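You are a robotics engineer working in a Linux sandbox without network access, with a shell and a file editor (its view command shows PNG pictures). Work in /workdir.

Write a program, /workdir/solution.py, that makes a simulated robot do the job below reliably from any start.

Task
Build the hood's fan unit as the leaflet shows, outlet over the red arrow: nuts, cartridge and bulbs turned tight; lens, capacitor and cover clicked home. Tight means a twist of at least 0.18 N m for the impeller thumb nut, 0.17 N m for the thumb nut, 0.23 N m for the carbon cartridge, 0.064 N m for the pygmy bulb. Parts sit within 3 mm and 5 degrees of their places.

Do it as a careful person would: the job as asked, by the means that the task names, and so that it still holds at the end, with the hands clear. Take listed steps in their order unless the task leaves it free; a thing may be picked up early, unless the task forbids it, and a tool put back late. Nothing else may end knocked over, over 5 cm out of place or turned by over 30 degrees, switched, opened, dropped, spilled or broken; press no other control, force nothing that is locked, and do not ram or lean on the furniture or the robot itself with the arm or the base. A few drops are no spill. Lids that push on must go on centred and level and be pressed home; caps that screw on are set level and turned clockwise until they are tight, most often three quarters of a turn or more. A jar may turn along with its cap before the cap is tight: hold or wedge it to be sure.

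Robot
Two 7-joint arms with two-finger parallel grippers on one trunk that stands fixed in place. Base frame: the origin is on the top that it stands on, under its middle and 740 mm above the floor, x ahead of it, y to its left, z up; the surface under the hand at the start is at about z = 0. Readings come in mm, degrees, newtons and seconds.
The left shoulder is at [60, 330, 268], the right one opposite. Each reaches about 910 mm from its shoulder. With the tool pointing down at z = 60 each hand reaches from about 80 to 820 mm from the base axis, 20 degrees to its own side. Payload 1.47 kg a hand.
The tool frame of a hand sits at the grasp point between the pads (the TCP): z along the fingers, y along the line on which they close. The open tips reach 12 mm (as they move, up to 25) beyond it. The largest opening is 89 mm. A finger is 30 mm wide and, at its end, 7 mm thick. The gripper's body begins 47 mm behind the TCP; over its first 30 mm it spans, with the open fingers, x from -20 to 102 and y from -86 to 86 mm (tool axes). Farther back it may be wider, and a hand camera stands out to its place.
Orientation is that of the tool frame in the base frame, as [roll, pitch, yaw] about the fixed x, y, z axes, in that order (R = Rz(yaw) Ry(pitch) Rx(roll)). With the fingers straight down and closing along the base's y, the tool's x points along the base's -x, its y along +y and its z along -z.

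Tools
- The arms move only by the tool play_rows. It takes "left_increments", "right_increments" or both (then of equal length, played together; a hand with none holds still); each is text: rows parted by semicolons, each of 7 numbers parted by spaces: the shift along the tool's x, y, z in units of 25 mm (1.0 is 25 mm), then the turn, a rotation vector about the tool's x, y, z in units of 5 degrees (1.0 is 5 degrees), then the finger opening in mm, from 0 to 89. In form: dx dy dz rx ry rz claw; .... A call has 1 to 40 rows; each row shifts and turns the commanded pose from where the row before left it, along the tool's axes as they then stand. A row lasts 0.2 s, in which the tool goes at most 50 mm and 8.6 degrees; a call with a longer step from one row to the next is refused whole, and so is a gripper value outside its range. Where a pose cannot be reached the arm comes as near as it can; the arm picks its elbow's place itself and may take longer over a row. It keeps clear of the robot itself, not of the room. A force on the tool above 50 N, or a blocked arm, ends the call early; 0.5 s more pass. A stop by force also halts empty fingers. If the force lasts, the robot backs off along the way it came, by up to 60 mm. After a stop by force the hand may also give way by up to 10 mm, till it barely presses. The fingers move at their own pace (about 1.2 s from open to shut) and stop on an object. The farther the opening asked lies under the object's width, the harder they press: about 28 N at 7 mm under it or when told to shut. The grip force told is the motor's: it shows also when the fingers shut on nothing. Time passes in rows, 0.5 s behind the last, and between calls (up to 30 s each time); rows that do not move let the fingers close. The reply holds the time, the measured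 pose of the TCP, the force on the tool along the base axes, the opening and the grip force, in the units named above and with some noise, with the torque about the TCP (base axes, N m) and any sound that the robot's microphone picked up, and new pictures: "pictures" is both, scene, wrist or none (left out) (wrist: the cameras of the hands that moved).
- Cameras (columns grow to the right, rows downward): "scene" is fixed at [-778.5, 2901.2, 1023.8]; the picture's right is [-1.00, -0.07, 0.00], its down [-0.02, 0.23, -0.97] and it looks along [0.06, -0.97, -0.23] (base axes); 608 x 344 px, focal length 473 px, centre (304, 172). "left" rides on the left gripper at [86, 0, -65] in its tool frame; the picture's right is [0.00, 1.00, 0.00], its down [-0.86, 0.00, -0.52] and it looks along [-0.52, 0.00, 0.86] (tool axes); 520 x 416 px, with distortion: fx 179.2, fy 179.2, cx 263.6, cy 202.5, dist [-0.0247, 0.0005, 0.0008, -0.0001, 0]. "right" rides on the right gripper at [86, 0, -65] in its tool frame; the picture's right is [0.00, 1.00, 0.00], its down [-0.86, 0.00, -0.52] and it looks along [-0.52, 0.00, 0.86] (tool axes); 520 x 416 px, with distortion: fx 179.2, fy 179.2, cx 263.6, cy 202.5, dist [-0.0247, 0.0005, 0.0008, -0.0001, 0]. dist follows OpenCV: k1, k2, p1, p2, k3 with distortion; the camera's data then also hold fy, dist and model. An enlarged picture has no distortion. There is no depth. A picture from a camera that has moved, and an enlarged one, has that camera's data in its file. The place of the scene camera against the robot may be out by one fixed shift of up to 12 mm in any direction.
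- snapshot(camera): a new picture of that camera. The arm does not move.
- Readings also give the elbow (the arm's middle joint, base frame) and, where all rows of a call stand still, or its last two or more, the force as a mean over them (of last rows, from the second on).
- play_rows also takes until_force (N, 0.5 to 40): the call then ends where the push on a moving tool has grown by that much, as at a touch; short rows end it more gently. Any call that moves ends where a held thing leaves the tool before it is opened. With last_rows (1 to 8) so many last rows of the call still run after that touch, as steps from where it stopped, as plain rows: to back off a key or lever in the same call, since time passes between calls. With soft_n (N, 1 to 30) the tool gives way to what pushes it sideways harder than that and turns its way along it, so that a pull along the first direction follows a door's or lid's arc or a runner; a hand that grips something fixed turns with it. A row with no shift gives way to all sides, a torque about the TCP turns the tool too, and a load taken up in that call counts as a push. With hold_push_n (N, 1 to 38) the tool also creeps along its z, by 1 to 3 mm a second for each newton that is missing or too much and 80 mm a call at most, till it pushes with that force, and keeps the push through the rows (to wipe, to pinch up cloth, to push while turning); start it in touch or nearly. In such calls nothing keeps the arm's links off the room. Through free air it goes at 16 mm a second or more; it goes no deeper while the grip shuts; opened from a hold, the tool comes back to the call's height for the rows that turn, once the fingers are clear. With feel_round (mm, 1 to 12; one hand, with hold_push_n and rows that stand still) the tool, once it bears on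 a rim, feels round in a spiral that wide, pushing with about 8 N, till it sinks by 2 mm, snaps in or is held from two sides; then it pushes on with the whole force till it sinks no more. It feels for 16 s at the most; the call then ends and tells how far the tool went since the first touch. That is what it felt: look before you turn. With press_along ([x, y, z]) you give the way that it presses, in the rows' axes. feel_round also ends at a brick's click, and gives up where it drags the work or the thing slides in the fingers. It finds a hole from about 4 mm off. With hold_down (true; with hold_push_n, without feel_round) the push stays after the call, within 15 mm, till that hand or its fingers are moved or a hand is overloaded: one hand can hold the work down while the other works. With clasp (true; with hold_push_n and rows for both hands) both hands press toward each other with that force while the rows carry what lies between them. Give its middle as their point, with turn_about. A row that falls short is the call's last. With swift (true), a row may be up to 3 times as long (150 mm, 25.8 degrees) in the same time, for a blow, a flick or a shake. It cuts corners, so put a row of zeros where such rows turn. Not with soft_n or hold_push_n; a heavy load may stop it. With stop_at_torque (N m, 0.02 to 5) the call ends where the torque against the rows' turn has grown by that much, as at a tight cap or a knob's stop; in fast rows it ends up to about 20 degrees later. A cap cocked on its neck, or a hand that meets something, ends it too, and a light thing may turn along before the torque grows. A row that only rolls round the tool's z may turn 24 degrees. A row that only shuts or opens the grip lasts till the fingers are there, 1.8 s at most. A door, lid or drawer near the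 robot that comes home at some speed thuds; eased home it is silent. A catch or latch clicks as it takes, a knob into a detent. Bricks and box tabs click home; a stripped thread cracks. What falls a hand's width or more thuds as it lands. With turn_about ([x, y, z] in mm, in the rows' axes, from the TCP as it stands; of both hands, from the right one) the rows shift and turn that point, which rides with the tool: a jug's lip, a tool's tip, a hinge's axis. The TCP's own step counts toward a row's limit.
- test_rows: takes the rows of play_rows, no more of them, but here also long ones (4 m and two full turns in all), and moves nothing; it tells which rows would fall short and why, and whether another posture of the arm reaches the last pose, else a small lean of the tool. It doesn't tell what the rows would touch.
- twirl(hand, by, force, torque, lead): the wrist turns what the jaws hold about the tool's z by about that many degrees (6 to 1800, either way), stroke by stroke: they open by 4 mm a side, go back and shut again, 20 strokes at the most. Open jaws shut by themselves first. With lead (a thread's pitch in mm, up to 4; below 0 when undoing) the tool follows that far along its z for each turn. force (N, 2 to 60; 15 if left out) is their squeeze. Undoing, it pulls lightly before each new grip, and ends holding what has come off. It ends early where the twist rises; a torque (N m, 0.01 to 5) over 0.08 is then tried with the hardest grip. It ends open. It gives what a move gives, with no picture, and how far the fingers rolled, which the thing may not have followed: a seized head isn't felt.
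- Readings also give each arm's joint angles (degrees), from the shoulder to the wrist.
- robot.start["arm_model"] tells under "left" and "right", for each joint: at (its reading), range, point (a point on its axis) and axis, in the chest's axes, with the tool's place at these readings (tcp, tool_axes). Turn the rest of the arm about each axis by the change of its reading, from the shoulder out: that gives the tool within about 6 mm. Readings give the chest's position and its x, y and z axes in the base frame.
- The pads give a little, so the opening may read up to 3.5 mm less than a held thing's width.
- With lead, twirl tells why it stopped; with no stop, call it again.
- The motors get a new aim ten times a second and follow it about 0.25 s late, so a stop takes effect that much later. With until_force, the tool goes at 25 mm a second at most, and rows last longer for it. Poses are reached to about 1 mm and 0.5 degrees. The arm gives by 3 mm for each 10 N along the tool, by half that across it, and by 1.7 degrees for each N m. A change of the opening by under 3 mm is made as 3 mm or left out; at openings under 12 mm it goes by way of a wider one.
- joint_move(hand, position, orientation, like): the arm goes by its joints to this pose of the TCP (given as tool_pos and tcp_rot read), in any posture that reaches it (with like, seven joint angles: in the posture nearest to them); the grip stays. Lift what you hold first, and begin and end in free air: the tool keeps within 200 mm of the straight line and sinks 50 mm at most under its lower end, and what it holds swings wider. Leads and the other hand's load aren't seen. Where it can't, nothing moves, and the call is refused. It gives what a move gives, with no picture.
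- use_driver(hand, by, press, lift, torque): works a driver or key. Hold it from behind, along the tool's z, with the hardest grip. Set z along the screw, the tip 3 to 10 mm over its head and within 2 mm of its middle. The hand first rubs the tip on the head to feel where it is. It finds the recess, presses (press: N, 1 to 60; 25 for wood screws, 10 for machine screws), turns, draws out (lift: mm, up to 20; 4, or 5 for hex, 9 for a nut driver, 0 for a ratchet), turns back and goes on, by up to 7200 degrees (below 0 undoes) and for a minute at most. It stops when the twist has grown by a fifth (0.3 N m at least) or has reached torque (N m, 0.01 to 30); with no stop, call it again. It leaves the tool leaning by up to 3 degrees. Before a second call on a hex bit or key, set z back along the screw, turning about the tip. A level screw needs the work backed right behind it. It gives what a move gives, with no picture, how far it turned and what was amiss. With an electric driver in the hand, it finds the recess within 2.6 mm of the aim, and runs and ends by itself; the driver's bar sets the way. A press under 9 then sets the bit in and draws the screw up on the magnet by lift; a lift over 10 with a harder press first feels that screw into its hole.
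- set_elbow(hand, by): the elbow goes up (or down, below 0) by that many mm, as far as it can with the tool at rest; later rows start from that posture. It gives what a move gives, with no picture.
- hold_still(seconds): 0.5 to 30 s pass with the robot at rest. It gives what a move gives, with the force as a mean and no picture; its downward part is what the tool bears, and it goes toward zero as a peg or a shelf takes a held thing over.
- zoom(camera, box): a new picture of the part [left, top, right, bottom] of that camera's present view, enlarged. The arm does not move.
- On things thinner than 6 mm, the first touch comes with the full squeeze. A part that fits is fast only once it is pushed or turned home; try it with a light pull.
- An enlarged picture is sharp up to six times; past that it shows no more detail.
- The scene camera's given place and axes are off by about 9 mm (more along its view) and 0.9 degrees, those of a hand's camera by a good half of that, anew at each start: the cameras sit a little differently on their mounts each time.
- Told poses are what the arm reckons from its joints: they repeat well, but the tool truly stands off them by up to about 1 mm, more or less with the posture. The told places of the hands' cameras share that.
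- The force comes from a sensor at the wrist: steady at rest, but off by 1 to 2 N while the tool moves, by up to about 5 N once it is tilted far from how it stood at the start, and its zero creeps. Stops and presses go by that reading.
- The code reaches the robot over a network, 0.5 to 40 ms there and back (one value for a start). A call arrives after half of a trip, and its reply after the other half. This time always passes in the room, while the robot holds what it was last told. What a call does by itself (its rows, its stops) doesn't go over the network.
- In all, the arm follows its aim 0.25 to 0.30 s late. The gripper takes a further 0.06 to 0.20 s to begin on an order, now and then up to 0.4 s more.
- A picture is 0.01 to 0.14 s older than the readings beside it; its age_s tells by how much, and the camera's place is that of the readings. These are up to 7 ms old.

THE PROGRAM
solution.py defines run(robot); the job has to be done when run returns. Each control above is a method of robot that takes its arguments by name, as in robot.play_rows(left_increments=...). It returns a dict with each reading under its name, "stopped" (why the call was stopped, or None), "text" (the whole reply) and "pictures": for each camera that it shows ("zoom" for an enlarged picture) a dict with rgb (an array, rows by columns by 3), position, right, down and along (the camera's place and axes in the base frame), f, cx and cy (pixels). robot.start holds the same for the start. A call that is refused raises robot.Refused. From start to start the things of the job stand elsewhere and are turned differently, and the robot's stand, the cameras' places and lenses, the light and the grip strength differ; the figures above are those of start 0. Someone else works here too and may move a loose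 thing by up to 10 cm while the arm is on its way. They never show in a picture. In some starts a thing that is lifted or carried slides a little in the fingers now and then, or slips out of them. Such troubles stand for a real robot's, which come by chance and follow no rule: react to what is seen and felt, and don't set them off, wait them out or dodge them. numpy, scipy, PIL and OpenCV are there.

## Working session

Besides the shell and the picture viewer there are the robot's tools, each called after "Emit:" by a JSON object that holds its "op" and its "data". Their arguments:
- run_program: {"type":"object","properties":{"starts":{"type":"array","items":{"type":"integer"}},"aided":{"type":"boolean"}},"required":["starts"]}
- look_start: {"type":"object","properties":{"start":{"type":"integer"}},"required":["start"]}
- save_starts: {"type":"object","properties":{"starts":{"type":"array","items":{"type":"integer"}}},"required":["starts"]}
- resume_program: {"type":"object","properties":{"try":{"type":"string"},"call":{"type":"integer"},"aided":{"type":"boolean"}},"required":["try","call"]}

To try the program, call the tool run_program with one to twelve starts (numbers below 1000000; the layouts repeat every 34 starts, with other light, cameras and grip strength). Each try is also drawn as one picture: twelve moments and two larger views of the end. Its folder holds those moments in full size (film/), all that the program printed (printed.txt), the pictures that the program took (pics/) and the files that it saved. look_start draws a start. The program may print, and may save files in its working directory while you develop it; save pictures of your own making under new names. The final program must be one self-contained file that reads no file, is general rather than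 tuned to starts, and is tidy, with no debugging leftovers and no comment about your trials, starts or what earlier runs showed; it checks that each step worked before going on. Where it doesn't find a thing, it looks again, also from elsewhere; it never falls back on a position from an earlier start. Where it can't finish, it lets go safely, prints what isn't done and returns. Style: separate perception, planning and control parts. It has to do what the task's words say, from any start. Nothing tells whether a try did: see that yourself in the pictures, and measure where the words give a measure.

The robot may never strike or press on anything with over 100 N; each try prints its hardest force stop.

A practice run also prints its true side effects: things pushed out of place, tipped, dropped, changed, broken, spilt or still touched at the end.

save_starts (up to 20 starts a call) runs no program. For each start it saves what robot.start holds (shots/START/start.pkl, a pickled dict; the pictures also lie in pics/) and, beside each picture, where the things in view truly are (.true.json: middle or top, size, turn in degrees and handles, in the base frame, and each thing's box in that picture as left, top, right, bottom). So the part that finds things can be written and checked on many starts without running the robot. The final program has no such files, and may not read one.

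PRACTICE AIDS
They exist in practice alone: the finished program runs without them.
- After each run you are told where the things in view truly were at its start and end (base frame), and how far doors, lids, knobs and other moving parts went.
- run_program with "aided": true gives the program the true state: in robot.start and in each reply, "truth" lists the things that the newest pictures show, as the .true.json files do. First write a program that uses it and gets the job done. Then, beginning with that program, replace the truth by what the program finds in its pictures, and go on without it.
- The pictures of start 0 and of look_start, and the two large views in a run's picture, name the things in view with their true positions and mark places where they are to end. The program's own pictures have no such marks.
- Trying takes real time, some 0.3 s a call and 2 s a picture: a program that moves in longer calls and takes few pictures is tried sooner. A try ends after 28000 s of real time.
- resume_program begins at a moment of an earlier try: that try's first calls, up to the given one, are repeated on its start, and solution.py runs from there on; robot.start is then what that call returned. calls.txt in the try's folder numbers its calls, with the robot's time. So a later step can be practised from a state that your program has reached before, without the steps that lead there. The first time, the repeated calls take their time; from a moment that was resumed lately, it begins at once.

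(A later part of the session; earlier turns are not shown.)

View /workdir/v/a.png

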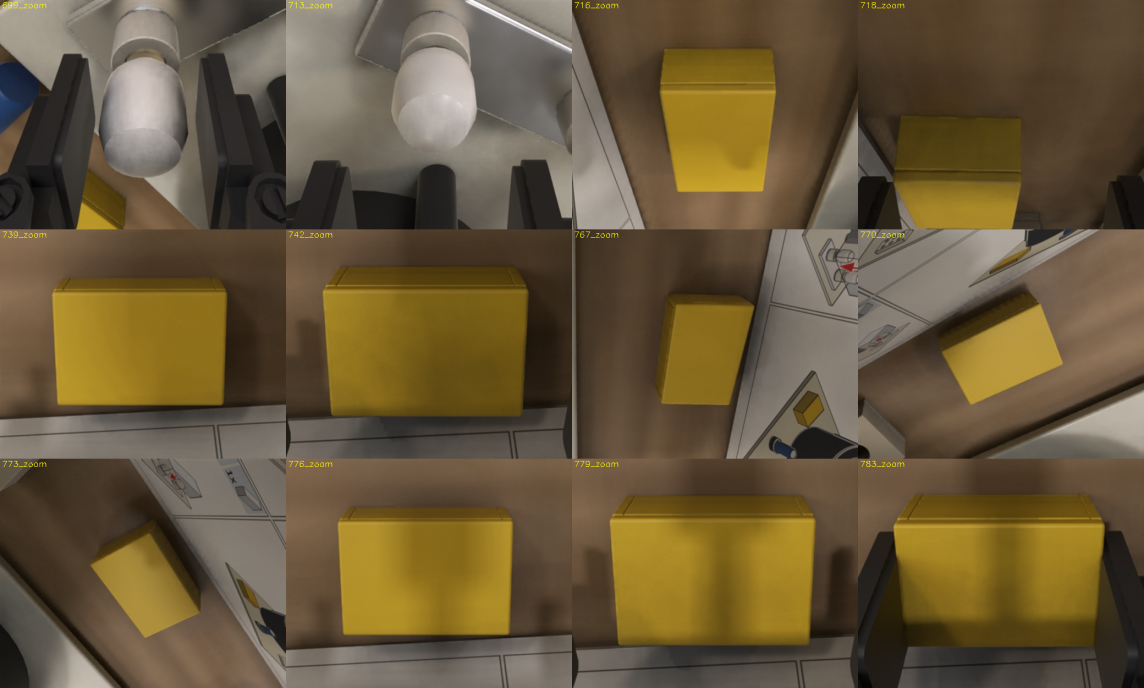

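Emit:
{"op": "run_program", "data": {"starts": [294,295,296,297,298,299,300,301,303,304]}}

```text
start 294: the program ran to its end; ended at 1335 s after 862 calls; force stops 0; side effects: none; picture: runs/049_start294/film.png
truly, at the start (base frame, mm): fan plate middle [344.0, 90.0, 60.0], turned -90.0 degrees; rubber grommet middle [102.0, 71.0, 5.0], turned 76.0 degrees; rubber grommet middle [94.0, 172.0, 5.0], turned 115.0 degrees; rubber grommet middle [309.0, 425.0, 5.0], turned 78.0 degrees; fan motor middle [323.0, 329.0, 30.0], turned -6.0 degrees; impeller middle [147.0, 518.0, 18.0], turned 129.0 degrees; fan housing middle [519.0, 469.0, 45.0], turned 72.0 degrees; fan guard middle [232.0, -261.0, 11.0], turned -173.0 degrees; impeller thumb nut middle [234.0, 330.0, 14.0], turned -9.0 degrees; thumb nut middle [155.0, -87.0, 9.0], turned 164.0 degrees; thumb nut middle [571.0, -177.0, 9.0], turned -97.0 degrees; carbon cartridge middle [472.0, -171.0, 20.0], turned -81.0 degrees; pygmy bulb middle [417.0, 314.0, 13.0], turned -177.0 degrees; pygmy bulb middle [527.0, 138.0, 33.0], turned -93.0 degrees; lamp lens middle [607.0, -317.0, 25.0], turned 90.0 degrees; capacitor middle [485.0, -303.0, 12.0], turned 6.0 degrees
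truly, at the end (base frame, mm): fan plate middle [344.0, 90.0, 60.0], turned -90.0 degrees; rubber grommet middle [353.0, 103.0, 17.0], turned 46.0 degrees; rubber grommet middle [353.0, 167.0, 17.0], turned -153.0 degrees; rubber grommet middle [408.0, 135.0, 17.0], turned -13.0 degrees; fan motor middle [367.0, 143.0, 51.0], turned 29.0 degrees; impeller middle [371.0, 135.0, 78.0], turned -117.0 degrees; fan housing middle [378.0, 134.0, 57.0], turned -90.0 degrees; fan guard middle [372.0, 134.0, 113.0], turned 90.0 degrees; impeller thumb nut middle [372.0, 135.0, 82.0], turned -68.0 degrees; thumb nut middle [372.0, 224.0, 115.0], turned -143.0 degrees; thumb nut middle [372.0, 46.0, 115.0], turned 87.0 degrees; carbon cartridge middle [372.0, 134.0, 126.0], turned 180.0 degrees; pygmy bulb middle [407.0, -22.0, 51.0], turned 75.0 degrees; pygmy bulb middle [337.0, -22.0, 51.0], turned 15.0 degrees; lamp lens middle [372.0, -22.0, 50.0], turned -90.0 degrees; capacitor middle [254.0, 60.0, 38.0], turned 124.0 degrees
124 grommet 2: the grommet isn't where it was
855 The fan unit is built.

start 295: the program ran to its end; ended at 1429 s after 941 calls; force stops 0; side effects: none; picture: runs/049_start295/film.png
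truly, at the start (base frame, mm): fan plate middle [293.0, 244.0, 60.0], turned -87.0 degrees; rubber grommet middle [344.0, 505.0, 5.0], turned 29.0 degrees; rubber grommet middle [219.0, 482.0, 5.0], turned 168.0 degrees; rubber grommet middle [70.0, 173.0, 5.0], turned -102.0 degrees; fan motor middle [76.0, 450.0, 30.0], turned 166.0 degrees; impeller middle [200.0, 659.0, 18.0], turned 96.0 degrees; fan housing middle [489.0, 550.0, 45.0], turned 107.0 degrees; fan guard middle [167.0, -38.0, 11.0], turned -175.0 degrees; impeller thumb nut middle [320.0, 700.0, 14.0], turned -112.0 degrees; thumb nut middle [536.0, -152.0, 9.0], turned -46.0 degrees; thumb nut middle [339.0, 7.0, 9.0], turned -174.0 degrees; carbon cartridge middle [429.0, -35.0, 20.0], turned -90.0 degrees; pygmy bulb middle [472.0, 384.0, 33.0], turned -94.0 degrees; pygmy bulb middle [472.0, 256.0, 13.0], turned -21.0 degrees; lamp lens middle [419.0, -145.0, 38.0], turned -90.0 degrees; capacitor middle [472.0, 128.0, 12.0], turned 100.0 degrees
truly, at the end (base frame, mm): fan plate middle [298.0, 267.0, 60.0], turned -84.0 degrees; rubber grommet middle [358.0, 318.0, 17.0], turned -7.0 degrees; rubber grommet middle [300.0, 344.0, 17.0], turned 84.0 degrees; fan motor middle [316.0, 322.0, 51.0], turned 35.0 degrees; impeller middle [322.0, 315.0, 78.0], turned 18.0 degrees; fan housing middle [329.0, 315.0, 57.0], turned -84.0 degrees; fan guard middle [321.0, 316.0, 113.0], turned -84.0 degrees; impeller thumb nut middle [321.0, 315.0, 82.0], turned -30.0 degrees; thumb nut middle [331.0, 226.0, 115.0], turned 9.0 degrees; thumb nut middle [312.0, 403.0, 115.0], turned -137.0 degrees; carbon cartridge middle [321.0, 316.0, 126.0], turned -175.0 degrees; pygmy bulb middle [373.0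, 162.0, 51.0], turned -54.0 degrees; pygmy bulb middle [303.0, 155.0, 51.0], turned 131.0 degrees; lamp lens middle [338.0, 158.0, 50.0], turned -84.0 degrees; capacitor middle [212.0, 228.0, 38.0], turned -58.0 degrees; terminal cover middle [199.0, 347.0, 23.0], turned -84.0 degrees
738 cover: the right arm found no way down
774 cover: the right arm found no way down
928 The fan unit is built.

start 296: the program ran to its end; ended at 1219 s after 799 calls; force stops 0; side effects: none; picture: runs/049_start296/film.png
truly, at the start (base frame, mm): fan plate middle [292.0, -204.0, 60.0], turned -84.0 degrees; rubber grommet middle [305.0, 170.0, 5.0], turned -51.0 degrees; fan motor middle [321.0, 29.0, 30.0], turned -99.0 degrees; impeller middle [142.0, 133.0, 18.0], turned -77.0 degrees; fan housing middle [468.0, 87.0, 45.0], turned -94.0 degrees; fan guard middle [260.0, -486.0, 11.0], turned -9.0 degrees; impeller thumb nut middle [225.0, 265.0, 14.0], turned -28.0 degrees; thumb nut middle [229.0, -694.0, 9.0], turned -123.0 degrees; thumb nut middle [197.0, -620.0, 9.0], turned -161.0 degrees; carbon cartridge middle [478.0, -459.0, 20.0], turned -97.0 degrees; pygmy bulb middle [507.0, -53.0, 13.0], turned 12.0 degrees; pygmy bulb middle [521.0, -148.0, 33.0], turned -90.0 degrees; lamp lens middle [498.0, -636.0, 25.0], turned 3.0 degrees; capacitor middle [500.0, -340.0, 12.0], turned -172.0 degrees; terminal cover middle [515.0, -265.0, 11.0], turned 130.0 degrees; bulb holder middle [521.0, -120.0, 10.0], turned -90.0 degrees
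truly, at the end (base frame, mm): fan plate middle [292.0, -204.0, 60.0], turned -84.0 degrees; rubber grommet middle [301.0, -190.0, 17.0], turned -11.0 degrees; fan motor middle [312.0, -165.0, 51.0], turned 155.0 degrees; fan housing middle [323.0, -156.0, 57.0], turned -84.0 degrees; fan guard middle [316.0, -157.0, 113.0], turned 96.0 degrees; impeller thumb nut middle [315.0, -156.0, 82.0], turned -143.0 degrees; thumb nut middle [325.0, -245.0, 115.0], turned -86.0 degrees; carbon cartridge middle [316.0, -157.0, 126.0], turned 7.0 degrees; pygmy bulb middle [367.0, -309.0, 51.0], turned 123.0 degrees; pygmy bulb middle [297.0, -316.0, 51.0], turned -24.0 degrees; lamp lens middle [332.0, -312.0, 50.0], turned 96.0 degrees; capacitor middle [206.0, -243.0, 38.0], turned 120.0 degrees; terminal cover middle [193.0, -124.0, 23.0], turned 95.0 degrees
794 The fan unit is built.

start 297: the program ran to its end; ended at 1411 s after 905 calls; force stops 0; side effects: none; picture: runs/049_start297/film.png
truly, at the start (base frame, mm): fan plate middle [331.0, -15.0, 60.0], turned -88.0 degrees; rubber grommet middle [344.0, 507.0, 5.0], turned -166.0 degrees; rubber grommet middle [171.0, 312.0, 5.0], turned -18.0 degrees; fan motor middle [277.0, 228.0, 30.0], turned 8.0 degrees; impeller middle [299.0, 364.0, 18.0], turned -90.0 degrees; fan housing middle [573.0, 388.0, 45.0], turned 125.0 degrees; fan guard middle [239.0, -347.0, 11.0], turned -1.0 degrees; thumb nut middle [232.0, -513.0, 9.0], turned -166.0 degrees; thumb nut middle [362.0, -483.0, 9.0], turned 139.0 degrees; carbon cartridge middle [473.0, -251.0, 20.0], turned -86.0 degrees; pygmy bulb middle [446.0, 181.0, 13.0], turned 17.0 degrees; pygmy bulb middle [564.0, 172.0, 13.0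], turned -179.0 degrees; lamp lens middle [574.0, -392.0, 25.0], turned 120.0 degrees; capacitor middle [516.0, -117.0, 12.0], turned -80.0 degrees; terminal cover middle [510.0, -46.0, 11.0], turned -85.0 degrees; leaflet middle [669.0, -77.0, 133.0], turned -90.0 degrees
truly, at the end (base frame, mm): fan plate middle [331.0, -16.0, 60.0], turned -88.0 degrees; rubber grommet middle [341.0, -2.0, 17.0], turned -15.0 degrees; rubber grommet middle [339.0, 62.0, 17.0], turned -25.0 degrees; fan motor middle [353.0, 22.0, 51.0], turned 150.0 degrees; impeller middle [358.0, 30.0, 78.0], turned 3.0 degrees; fan housing middle [364.0, 30.0, 57.0], turned -88.0 degrees; fan guard middle [358.0, 31.0, 113.0], turned -88.0 degrees; thumb nut middle [361.0, -59.0, 115.0], turned 76.0 degrees; thumb nut middle [355.0, 119.0, 115.0], turned -150.0 degrees; carbon cartridge middle [358.0, 31.0, 126.0], turned -177.0 degrees; pygmy bulb middle [328.0, -128.0, 51.0], turned 10.0 degrees; pygmy bulb middle [398.0, -126.0, 51.0], turned -140.0 degrees; lamp lens middle [363.0, -127.0, 50.0], turned -88.0 degrees; capacitor middle [242.0, -48.0, 38.0], turned 135.0 degrees; terminal cover middle [238.0, 72.0, 23.0], turned 92.0 degrees
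673 bulb 2: the bulb isn't where it was
896 The fan unit is built.

start 298: the program ran to its end; ended at 1261 s after 829 calls; force stops 0; side effects: none; picture: runs/049_start298/film.png
truly, at the start (base frame, mm): fan plate middle [326.0, 397.0, 60.0], turned -87.0 degrees; rubber grommet middle [150.0, 421.0, 5.0], turned -22.0 degrees; rubber grommet middle [340.0, 733.0, 5.0], turned 21.0 degrees; rubber grommet middle [355.0, 665.0, 5.0], turned 177.0 degrees; fan motor middle [64.0, 654.0, 30.0], turned -24.0 degrees; impeller middle [236.0, 823.0, 18.0], turned -77.0 degrees; fan housing middle [484.0, 704.0, 45.0], turned -91.0 degrees; fan guard middle [304.0, 115.0, 11.0], turned -88.0 degrees; impeller thumb nut middle [225.0, 713.0, 14.0], turned -85.0 degrees; thumb nut middle [236.0, -48.0, 9.0], turned 20.0 degrees; thumb nut middle [411.0, -19.0, 9.0], turned -110.0 degrees; carbon cartridge middle [472.0, 149.0, 20.0], turned -82.0 degrees; pygmy bulb middle [513.0, 395.0, 13.0], turned 79.0 degrees; pygmy bulb middle [329.0, 594.0, 13.0], turned 103.0 degrees; lamp lens middle [61.0, 125.0, 25.0], turned -85.0 degrees; capacitor middle [506.0, 12.0, 12.0], turned 97.0 degrees
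truly, at the end (base frame, mm): fan plate middle [326.0, 397.0, 60.0], turned -87.0 degrees; rubber grommet middle [332.0, 474.0, 17.0], turned -104.0 degrees; rubber grommet middle [335.0, 411.0, 17.0], turned -152.0 degrees; rubber grommet middle [388.0, 446.0, 17.0], turned 78.0 degrees; fan motor middle [360.0, 444.0, 51.0], turned -88.0 degrees; impeller middle [351.0, 444.0, 78.0], turned 66.0 degrees; fan housing middle [359.0, 444.0, 57.0], turned -86.0 degrees; fan guard middle [352.0, 444.0, 113.0], turned -87.0 degrees; impeller thumb nut middle [351.0, 444.0, 82.0], turned -21.0 degrees; thumb nut middle [356.0, 355.0, 115.0], turned -160.0 degrees; thumb nut middle [346.0, 532.0, 115.0], turned -119.0 degrees; carbon cartridge middle [352.0, 444.0, 126.0], turned 3.0 degrees; pygmy bulb middle [325.0, 285.0, 51.0], turned 139.0 degrees; pygmy bulb middle [395.0, 289.0, 51.0], turned 128.0 degrees; lamp lens middle [360.0, 287.0, 50.0], turned -86.0 degrees; capacitor middle [238.0, 362.0, 38.0], turned -72.0 degrees
822 The fan unit is built.

start 299: the program ran to its end; ended at 1245 s after 806 calls; force stops 1, the hardest at 50 N; side effects: none; picture: runs/049_start299/film.png
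truly, at the start (base frame, mm): fan plate middle [337.0, 395.0, 60.0], turned -87.0 degrees; rubber grommet middle [130.0, 607.0, 5.0], turned -46.0 degrees; rubber grommet middle [316.0, 911.0, 5.0], turned -73.0 degrees; rubber grommet middle [117.0, 550.0, 5.0], turned 104.0 degrees; fan motor middle [282.0, 621.0, 30.0], turned -63.0 degrees; impeller middle [162.0, 763.0, 18.0], turned -82.0 degrees; fan housing middle [453.0, 736.0, 45.0], turned -93.0 degrees; fan guard middle [213.0, 73.0, 11.0], turned -168.0 degrees; impeller thumb nut middle [307.0, 753.0, 14.0], turned -83.0 degrees; thumb nut middle [164.0, 220.0, 9.0], turned 159.0 degrees; carbon cartridge middle [438.0, 100.0, 20.0], turned 127.0 degrees; pygmy bulb middle [516.0, 522.0, 33.0], turned -81.0 degrees; pygmy bulb middle [597.0, 643.0, 13.0], turned 14.0 degrees; lamp lens middle [442.0, -49.0, 25.0], turned 97.0 degrees; capacitor middle [521.0, 277.0, 12.0], turned 68.0 degrees; terminal cover middle [516.0, 375.0, 11.0], turned -98.0 degrees
truly, at the end (base frame, mm): fan plate middle [337.0, 395.0, 60.0], turned -87.0 degrees; rubber grommet middle [343.0, 472.0, 17.0], turned -14.0 degrees; rubber grommet middle [346.0, 409.0, 17.0], turned 78.0 degrees; rubber grommet middle [398.0, 443.0, 17.0], turned -69.0 degrees; fan motor middle [372.0, 442.0, 51.0], turned -89.0 degrees; impeller middle [362.0, 441.0, 78.0], turned -32.0 degrees; fan housing middle [370.0, 442.0, 57.0], turned -87.0 degrees; fan guard middle [364.0, 442.0, 113.0], turned 93.0 degrees; impeller thumb nut middle [363.0, 441.0, 82.0], turned 164.0 degrees; thumb nut middle [358.0, 530.0, 115.0], turned -130.0 degrees; thumb nut middle [367.0, 353.0, 115.0], turned 91.0 degrees; carbon cartridge middle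 [364.0, 442.0, 126.0], turned -164.0 degrees; pygmy bulb middle [335.0, 283.0, 51.0], turned -163.0 degrees; pygmy bulb middle [405.0, 286.0, 51.0], turned 93.0 degrees; lamp lens middle [370.0, 285.0, 50.0], turned 93.0 degrees; capacitor middle [248.0, 361.0, 38.0], turned -71.0 degrees
728 lens: the left arm was stopped: stopped (left hand): the force on the tool passed its limit at 50 N (the readings are from after t
805 The fan unit is built.

start 300: the program ran to its end; ended at 1271 s after 833 calls; force stops 0; side effects: none; picture: runs/049_start300/film.png
truly, at the start (base frame, mm): fan plate middle [324.0, -119.0, 60.0], turned -92.0 degrees; rubber grommet middle [400.0, 84.0, 5.0], turned -104.0 degrees; rubber grommet middle [397.0, 217.0, 5.0], turned 135.0 degrees; rubber grommet middle [398.0, 267.0, 5.0], turned -64.0 degrees; fan motor middle [112.0, 126.0, 30.0], turned -168.0 degrees; impeller middle [279.0, 255.0, 18.0], turned -90.0 degrees; fan housing middle [573.0, 270.0, 45.0], turned -162.0 degrees; fan guard middle [231.0, -410.0, 11.0], turned -95.0 degrees; impeller thumb nut middle [285.0, 150.0, 14.0], turned 146.0 degrees; thumb nut middle [240.0, -613.0, 9.0], turned 136.0 degrees; thumb nut middle [545.0, -529.0, 9.0], turned 101.0 degrees; carbon cartridge middle [488.0, -354.0, 20.0], turned -90.0 degrees; pygmy bulb middle [542.0, 99.0, 13.0], turned -91.0 degrees; pygmy bulb middle [346.0, 115.0, 13.0], turned -113.0 degrees; lamp lens middle [641.0, -438.0, 25.0], turned 75.0 degrees; capacitor middle [507.0, -234.0, 12.0], turned -4.0 degrees
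truly, at the end (base frame, mm): fan plate middle [324.0, -119.0, 60.0], turned -92.0 degrees; rubber grommet middle [390.0, -76.0, 17.0], turned 110.0 degrees; rubber grommet middle [336.0, -43.0, 17.0], turned -62.0 degrees; rubber grommet middle [334.0, -106.0, 17.0], turned 41.0 degrees; fan motor middle [348.0, -83.0, 51.0], turned 147.0 degrees; impeller middle [353.0, -75.0, 78.0], turned 77.0 degrees; fan housing middle [360.0, -74.0, 57.0], turned -92.0 degrees; fan guard middle [353.0, -74.0, 113.0], turned 88.0 degrees; impeller thumb nut middle [353.0, -75.0, 82.0], turned -66.0 degrees; thumb nut middle [350.0, -164.0, 115.0], turned 179.0 degrees; thumb nut middle [356.0, 14.0, 115.0], turned -58.0 degrees; carbon cartridge middle [353.0, -74.0, 126.0], turned -2.0 degrees; pygmy bulb middle [383.0, -233.0, 51.0], turned 28.0 degrees; pygmy bulb middle [313.0, -231.0, 51.0], turned 131.0 degrees; lamp lens middle [348.0, -232.0, 50.0], turned -92.0 degrees; capacitor middle [233.0, -146.0, 38.0], turned 143.0 degrees
829 The fan unit is built.

start 301: the program ran to its end; ended at 1426 s after 928 calls; force stops 0; side effects: none; picture: runs/049_start301/film.png
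truly, at the start (base frame, mm): fan plate middle [254.0, -219.0, 60.0], turned -93.0 degrees; rubber grommet middle [459.0, 240.0, 5.0], turned -54.0 degrees; rubber grommet middle [230.0, 111.0, 5.0], turned -90.0 degrees; rubber grommet middle [241.0, 8.0, 5.0], turned 22.0 degrees; fan motor middle [325.0, -1.0, 30.0], turned -96.0 degrees; impeller middle [253.0, 235.0, 18.0], turned 35.0 degrees; fan housing middle [474.0, 75.0, 45.0], turned -90.0 degrees; fan guard middle [206.0, -495.0, 11.0], turned -3.0 degrees; impeller thumb nut middle [596.0, 38.0, 14.0], turned 34.0 degrees; thumb nut middle [500.0, -463.0, 9.0], turned 22.0 degrees; thumb nut middle [302.0, -635.0, 9.0], turned -64.0 degrees; carbon cartridge middle [582.0, -593.0, 20.0], turned -122.0 degrees; pygmy bulb middle [459.0, -72.0, 13.0], turned -32.0 degrees; pygmy bulb middle [450.0, -256.0, 13.0], turned 88.0 degrees; lamp lens middle [108.0, -656.0, 25.0], turned -92.0 degrees; capacitor middle [513.0, -361.0, 12.0], turned -55.0 degrees
truly, at the end (base frame, mm): fan plate middle [255.0, -219.0, 60.0], turned -93.0 degrees; rubber grommet middle [265.0, -206.0, 17.0], turned -142.0 degrees; rubber grommet middle [268.0, -143.0, 17.0], turned -139.0 degrees; rubber grommet middle [322.0, -178.0, 17.0], turned 177.0 degrees; fan motor middle [294.0, -176.0, 51.0], turned -94.0 degrees; impeller middle [285.0, -176.0, 78.0], turned -176.0 degrees; fan housing middle [291.0, -176.0, 57.0], turned -93.0 degrees; fan guard middle [285.0, -175.0, 113.0], turned 87.0 degrees; impeller thumb nut middle [285.0, -176.0, 82.0], turned 60.0 degrees; thumb nut middle [290.0, -87.0, 115.0], turned 2.0 degrees; thumb nut middle [280.0, -265.0, 115.0], turned -47.0 degrees; carbon cartridge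 middle [285.0, -175.0, 126.0], turned -3.0 degrees; pygmy bulb middle [242.0, -331.0, 51.0], turned 86.0 degrees; pygmy bulb middle [312.0, -334.0, 51.0], turned 167.0 degrees; lamp lens middle [277.0, -333.0, 50.0], turned -93.0 degrees; capacitor middle [163.0, -244.0, 38.0], turned 116.0 degrees
177 motor: the motor isn't where it was
916 The fan unit is built.

start 303: the program ran to its end; ended at 1328 s after 848 calls; force stops 0; side effects: none; picture: runs/049_start303/film.png
truly, at the start (base frame, mm): fan plate middle [322.0, 288.0, 60.0], turned -88.0 degrees; rubber grommet middle [488.0, 469.0, 5.0], turned -101.0 degrees; rubber grommet middle [167.0, 480.0, 5.0], turned 151.0 degrees; rubber grommet middle [292.0, 555.0, 5.0], turned 85.0 degrees; fan motor middle [70.0, 444.0, 30.0], turned -107.0 degrees; impeller middle [287.0, 652.0, 18.0], turned -97.0 degrees; fan housing middle [525.0, 656.0, 45.0], turned 106.0 degrees; fan guard middle [187.0, 11.0, 11.0], turned 166.0 degrees; impeller thumb nut middle [245.0, 486.0, 14.0], turned 52.0 degrees; thumb nut middle [349.0, 48.0, 9.0], turned 131.0 degrees; thumb nut middle [403.0, -133.0, 9.0], turned -132.0 degrees; carbon cartridge middle [484.0, 45.0, 20.0], turned -90.0 degrees; pygmy bulb middle [322.0, 482.0, 13.0], turned -12.0 degrees; pygmy bulb middle [484.0, 298.0, 13.0], turned 92.0 degrees; lamp lens middle [570.0, -177.0, 25.0], turned -89.0 degrees; capacitor middle [525.0, 152.0, 12.0], turned 90.0 degrees
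truly, at the end (base frame, mm): fan plate middle [321.0, 288.0, 60.0], turned -88.0 degrees; rubber grommet middle [331.0, 301.0, 17.0], turned 137.0 degrees; rubber grommet middle [329.0, 365.0, 17.0], turned 71.0 degrees; fan motor middle [344.0, 326.0, 51.0], turned 151.0 degrees; impeller middle [348.0, 334.0, 78.0], turned 40.0 degrees; fan housing middle [355.0, 334.0, 57.0], turned -88.0 degrees; fan guard middle [349.0, 333.0, 113.0], turned 92.0 degrees; impeller thumb nut middle [348.0, 334.0, 82.0], turned 113.0 degrees; thumb nut middle [345.0, 423.0, 115.0], turned -21.0 degrees; thumb nut middle [351.0, 245.0, 115.0], turned -96.0 degrees; carbon cartridge middle [349.0, 333.0, 126.0], turned 3.0 degrees; pygmy bulb middle [388.0, 178.0, 51.0], turned 67.0 degrees; pygmy bulb middle [318.0, 176.0, 51.0], turned 166.0 degrees; lamp lens middle [353.0, 177.0, 50.0], turned 91.0 degrees; capacitor middle [232.0, 255.0, 38.0], turned -103.0 degrees; terminal cover middle [229.0, 375.0, 23.0], turned 90.0 degrees
844 The fan unit is built.

start 304: the program ran to its end; ended at 1473 s after 949 calls; force stops 0; side effects: none; picture: runs/049_start304/film.png
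truly, at the start (base frame, mm): fan plate middle [280.0, -232.0, 60.0], turned -1.0 degrees; rubber grommet middle [232.0, 291.0, 5.0], turned -180.0 degrees; rubber grommet middle [541.0, -11.0, 5.0], turned 67.0 degrees; rubber grommet middle [470.0, -105.0, 5.0], turned 148.0 degrees; fan motor middle [333.0, -20.0, 30.0], turned -123.0 degrees; impeller middle [257.0, 154.0, 18.0], turned -73.0 degrees; fan housing middle [534.0, 192.0, 45.0], turned 21.0 degrees; fan guard middle [504.0, -624.0, 11.0], turned 10.0 degrees; impeller thumb nut middle [302.0, 311.0, 14.0], turned -172.0 degrees; thumb nut middle [280.0, -467.0, 9.0], turned -149.0 degrees; thumb nut middle [333.0, -521.0, 9.0], turned 111.0 degrees; carbon cartridge middle [482.0, -443.0, 20.0], turned -85.0 degrees; pygmy bulb middle [499.0, -320.0, 13.0], turned -6.0 degrees; pygmy bulb middle [447.0, 3.0, 13.0], turned -8.0 degrees; lamp lens middle [86.0, -503.0, 25.0], turned -62.0 degrees; capacitor middle [202.0, -407.0, 12.0], turned 175.0 degrees
truly, at the end (base frame, mm): fan plate middle [300.0, -244.0, 60.0], turned -4.0 degrees; rubber grommet middle [287.0, -234.0, 17.0], turned 147.0 degrees; rubber grommet middle [224.0, -228.0, 17.0], turned -133.0 degrees; rubber grommet middle [260.0, -176.0, 17.0], turned 128.0 degrees; fan motor middle [258.0, -204.0, 51.0], turned -6.0 degrees; impeller middle [257.0, -213.0, 78.0], turned -129.0 degrees; fan housing middle [259.0, -207.0, 57.0], turned -4.0 degrees; fan guard middle [258.0, -213.0, 113.0], turned -4.0 degrees; impeller thumb nut middle [257.0, -213.0, 82.0], turned -53.0 degrees; thumb nut middle [169.0, -206.0, 115.0], turned -108.0 degrees; thumb nut middle [346.0, -219.0, 115.0], turned 80.0 degrees; carbon cartridge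 middle [258.0, -213.0, 126.0], turned -94.0 degrees; pygmy bulb middle [411.0, -259.0, 51.0], turned -140.0 degrees; pygmy bulb middle [417.0, -189.0, 51.0], turned -87.0 degrees; lamp lens middle [414.0, -224.0, 50.0], turned 176.0 degrees; capacitor middle [324.0, -336.0, 38.0], turned -34.0 degrees
207 motor: the motor slipped out
938 The fan unit is built.
```

```bash
cd /workdir && ls && grep -n "!!!!" runs/049_start299/log.txt | head; grep -n "^\[7[12][0-9] " runs/049_start299/log.txt | head -40; sed -n 715,735p runs/049_start299/calls.txt | cut -c1-300
```

```text
dev
pics
runs
shots
solution.py
src
src_bak_042
start0
v
386:[728 1125] !!!! lens: the left arm was stopped: stopped (left hand): the force on the tool passed its limit at 50 N (the readings are from after the stop); the commanded pose is now the measured one
415:[805 1245] !!!! The fan unit is built.
375:[710 1074] confirm lens [-0.56  0.56] 0.962 1054 0.0
376:[710 1074] ends lens [np.float32(0.3726964), np.float32(0.4961624)] 0.168
377:[713 1081] no glide True
378:[717 1087] confirm lens [-0.26 -0.15] 0.902 1129 0.0
379:[717 1087] ends lens [np.float32(0.39661288), np.float32(0.5366459)] 0.544
380:[720 1095] no glide True
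381:[724 1102] confirm lens [ 1.04 -0.03] 0.898 1105 0.007
382:[724 1102] ends lens [np.float32(0.46141863), np.float32(0.41394544)] 1.544
383:[724 1102] == lens left 12 1.041 1.079 False
384:[727 1120] no glide True
385:[728 1125] STOPPED stopped (left hand): the force on the tool passed its limit at 50 N (the readings are from after the stop); the commanded pose is now the measured one
386:[728 1125] !!!! lens: the left arm was stopped: stopped (left hand): the force on the tool passed its limit at 50 N (the readings are from after the stop); the commanded pose is now the measured one
715 1085.3 s test_rows
716 1086.7 s play_rows
717 1086.7 s zoom
718 1086.9 s test_rows
719 1088.3 s play_rows
720 1095.1 s joint_move
721 1100.0 s joint_move
722 1100.1 s test_rows
723 1101.5 s play_rows
724 1101.5 s zoom
725 1111.2 s test_rows
726 1112.6 s play_rows
727 1120.1 s joint_move
728 1124.6 s joint_move
729 1124.6 s test_rows
730 1126.0 s play_rows
731 1129.4 s joint_move
732 1134.3 s joint_move
733 1134.3 s test_rows
734 1135.3 s play_rows
735 1135.3 s zoom
```

```bash
cd /workdir && wc -l src/*.py && sed -n 1,200p src/h_job.py
```

```text
   291 src/a_geometry.py
   312 src/b_parts.py
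   629 src/c_perception.py
   106 src/d_kinematics.py
   374 src/e_planning.py
   184 src/f_control.py
   663 src/h_job.py
  2559 total


# =============================================================================
# Control: getting about and looking round
# =============================================================================

def log(*a):
    pass


PASSING_HEIGHT = 105.0   # of an empty hand, over the table
CARRYING_HEIGHT = 45.0   # of a part, so that it hasn't far to fall


class Pilot:
    """Moves one arm at a time, with the other parked."""

    def __init__(self, robot):
        self.link = Link(robot)
        self.arms = {hand: Arm(self.link, hand) for hand in HANDS}
        self.planner = Planner({hand: arm.kinematics for hand, arm in self.arms.items()})
        self.world = World(self.planner.fixtures)
        self.parked = set()
        for arm in self.arms.values():
            arm.blinds = self.planner.fixtures

    def carrying_height(self, thing, start, end):
        """How high to carry a thing: low, but above the loose parts near its way."""
        track = cKDTree(np.linspace(start[:2, 3], end[:2, 3], 20))
        near = [other for other in self.world.loose if other.part.grasps and other is not thing
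                and track.query(other.middle[:2])[0] < other.part.shape.reach + thing.part.shape.reach + 110]
        return max([CARRYING_HEIGHT, *(other.surface()[:, 2].max() + 10 for other in near)])

    def glide(self, arm, tool, load=None, onward=()):
        """Go by rows, if the present posture gets there and on through the poses `onward`. Returns whether it did."""
        body, height = hand_outline(round(arm.grip))[1], PASSING_HEIGHT
        if load:
            body = np.r_[body, apply(load.held, thinned(load.thing.part.shape.surface, 10))]
            height = self.carrying_height(load.thing, arm.aim, tool)
        room = self.world.room(load and load.thing)
        path = self.planner.route(arm.hand, arm.aim, arm.joints, tool, body, height, room)
        if path is None or not arm.reaches(*path, *onward):
            log("no glide", path is None)
            return False
        arm.go(*path, step=35 if load else 45)
        return True

    def rise(self, arm, load=None):
        above = self.planner.clear_above(arm.hand, arm.aim)
        if np.linalg.norm(above[:3, 3] - arm.aim[:3, 3]) > 20 and not self.glide(arm, above, load):
            arm.move(shift(z=above[2, 3] - arm.aim[2, 3]) @ arm.aim, above)

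    def swing(self, arm, tool, like=None):
        """Go by the joints from one high pose to another."""
        side = SIDE[arm.hand]
        detours = [shift(x, side * y, 340) @ downward(side * 45) for x, y in ((330, 560), (400, 200))]
        if not (arm.jump(tool, like) or any(arm.jump(detour) and arm.jump(tool, like) for detour in detours)):
            raise Trouble(f"the {arm.hand} arm found no way")

    def travel(self, arm, tool, load=None, onward=()):
        """Take the hand to a pose from which it can go `onward`: directly, or else over everything."""
        if not self.glide(arm, tool, load, onward):
            self.rise(arm, load)
            self.swing(arm, self.planner.clear_above(arm.hand, tool), arm.kinematics.postures([tool, *onward])[0][-1])
            if not self.glide(arm, tool, load, onward):
                raise Trouble(f"the {arm.hand} arm found no way down")

    def park(self, arm):
        if arm.hand not in self.parked:
            self.rise(arm)
            self.swing(arm, parking(arm.hand))
            self.parked.add(arm.hand)

    def use(self, hand):
        """The arm of this hand, with the other out of its way."""
        for other in self.arms.values():
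            if other.hand != hand:
                self.park(other)
        self.parked.discard(hand)
        return self.arms[hand]

    def survey(self, x, stops):
        """Pictures of the whole table."""
        pictures = []
        for hand, ys in stops.items():
            arm = self.use(hand)
            arm.grip = FULL_OPENING
            self.rise(arm)
            self.swing(arm, viewpoint(hand, x, ys[0]))
            for y in ys:
                arm.go(viewpoint(hand, x, y))
                pictures += arm.tiles()
            arm.eye.learn_wood([picture for picture in pictures if picture.eye is arm.eye])
        return pictures

    def calibrate(self, hand, survey):
        """Find how a camera sits on its mount, from views of the plate."""
        arm, plate = self.use(hand), self.world.plate
        sweep = self.planner.calibration_sweep(hand, plate, self.world.room())
        if sweep is None:
            raise Trouble(f"the {hand} hand can't get over the plate")
        views = [sweep.tool @ turn(Z, roll) for roll in np.linspace(max(sweep.first, -120), min(sweep.last, 120), 4)]
        self.travel(arm, shift(z=110) @ views[0])
        pictures = [arm.look_at(plate.surface())]
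        for view in views:
            arm.go(view)
            pictures += arm.tiles()
        return self.world.fit_mount(pictures, [picture for picture in survey if picture.eye is arm.eye])

    def take_stock(self):
        """Find the plate, calibrate the cameras on it, and find everything else."""
        pictures = []
        for x, stops in SURVEYS:
            pictures += self.survey(x, stops)
            if self.world.plate is None:
                self.world.find_plate(pictures)
                if self.world.plate and not all(self.calibrate(hand, pictures) for hand in HANDS):
                    self.world.plate = None
            if self.world.plate:
                self.world.review(pictures)
                if not any(part.grasps for part in self.world.missing()):
                    return
        if self.world.plate is None:
            raise Trouble("the plate wasn't found")

    def views(self, target, offsets, count):
        """Take a hand to the easiest few of the places at which its camera has these offsets from `target`."""
        for _, hand, tool in self.planner.lookouts(target, target + np.array(offsets), self.world.room())[:count]:
            arm = self.use(hand)
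            arm.grip = FULL_OPENING
            self.travel(arm, tool)
            yield arm

    def check_plate(self):
        offsets = [(*polar(130, angle), 400) for angle in range(0, 360, 60)]
        pictures = [picture for arm in self.views(self.world.plate.frame[:3, 3], offsets, 2) for picture in arm.tiles()]
        if pictures:
            self.world.follow_plate(pictures)

    def close_views(self, target, count):
        return self.views(target, [(*polar(100, angle), 200) for angle in range(0, 360, 45)], count)

    def seek(self, pictures, part, place, reach):
        """Search pictures for a part that has fallen, and look closely at what may be it."""
        best = None
        for lead in self.world.leads(pictures, part, place, reach)[:3]:
            guess = lead[0].thing
            close = [arm.look_at(guess.surface(), 30) for arm in self.close_views(guess.middle, 3)]
            best = best_first(filter(None, (best, self.world.examine(close or pictures, lead))))[0]
            if best.merit > CERTAIN:
                break
        if best and best.merit > LIKELY:
            self.world.loose.append(best.thing)

    def look_round(self, place, part, fallen):
        """Look afresh at the table round a place, and at all of it if that leaves the part missing."""
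        offsets = [(*polar(110, angle), 370) for angle in range(0, 360, 72)]
        pictures = [picture for arm in self.views(place * [1, 1, 0], offsets, 3) for picture in arm.tiles()]
        if fallen:
            self.seek(pictures, part, place, NEIGHBOURHOOD + part.shape.reach)
        self.world.review(pictures, place)
        for x, stops in SURVEYS:
            if part in self.world.missing():
                pictures = self.survey(x, stops)
                if fallen:
                    self.seek(pictures, part, self.world.plate.middle, WORK_AREA)
                self.world.review(pictures)

    def find_top(self, thing):
        """Look at the ends of a thing, and turn its pose over if its top is at the other one."""
        axis, evidence = thing.frame[:3, 2], 0.0
        angles = range(0, 360, 60) if abs(axis[2]) > 0.9 else heading(axis) + np.array([0, 180, 25, 205, -25, 155])
        for arm in self.views(thing.middle, [(*polar(175, angle), 230) for angle in angles], 3):
            picture = arm.look_at(thing.surface(), 20)
            if self.world.confirm([picture], thing, 4, COARSE) is False:
                raise Trouble(f"the {thing.part.name} isn't where it was")
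            evidence += uprightness(picture, thing, self.world.things(thing))
            log("ends", thing.part.name, end_hues(picture, thing, self.world.things(thing)), evidence)
            if abs(evidence) > 0.7:
                break
        if evidence < 0:
            thing.frame = thing.frame @ shift(z=thing.part.shape.high[2]) @ turn(X, 180)


# =============================================================================
# Control: the job
# =============================================================================

LOOK_HEIGHT = 85.0    # over a grasp
ASTRAY = 6.0          # how far beside its guide a part has missed it
SEATED = 2.7          # how far above its seat a part may seem to be
PATIENCE = 12         # troubles in one step


@dataclass
class Load:
    """A part in a hand."""
    arm: Arm
    thing: Thing
    hold: Hold          # how and where it was taken
```

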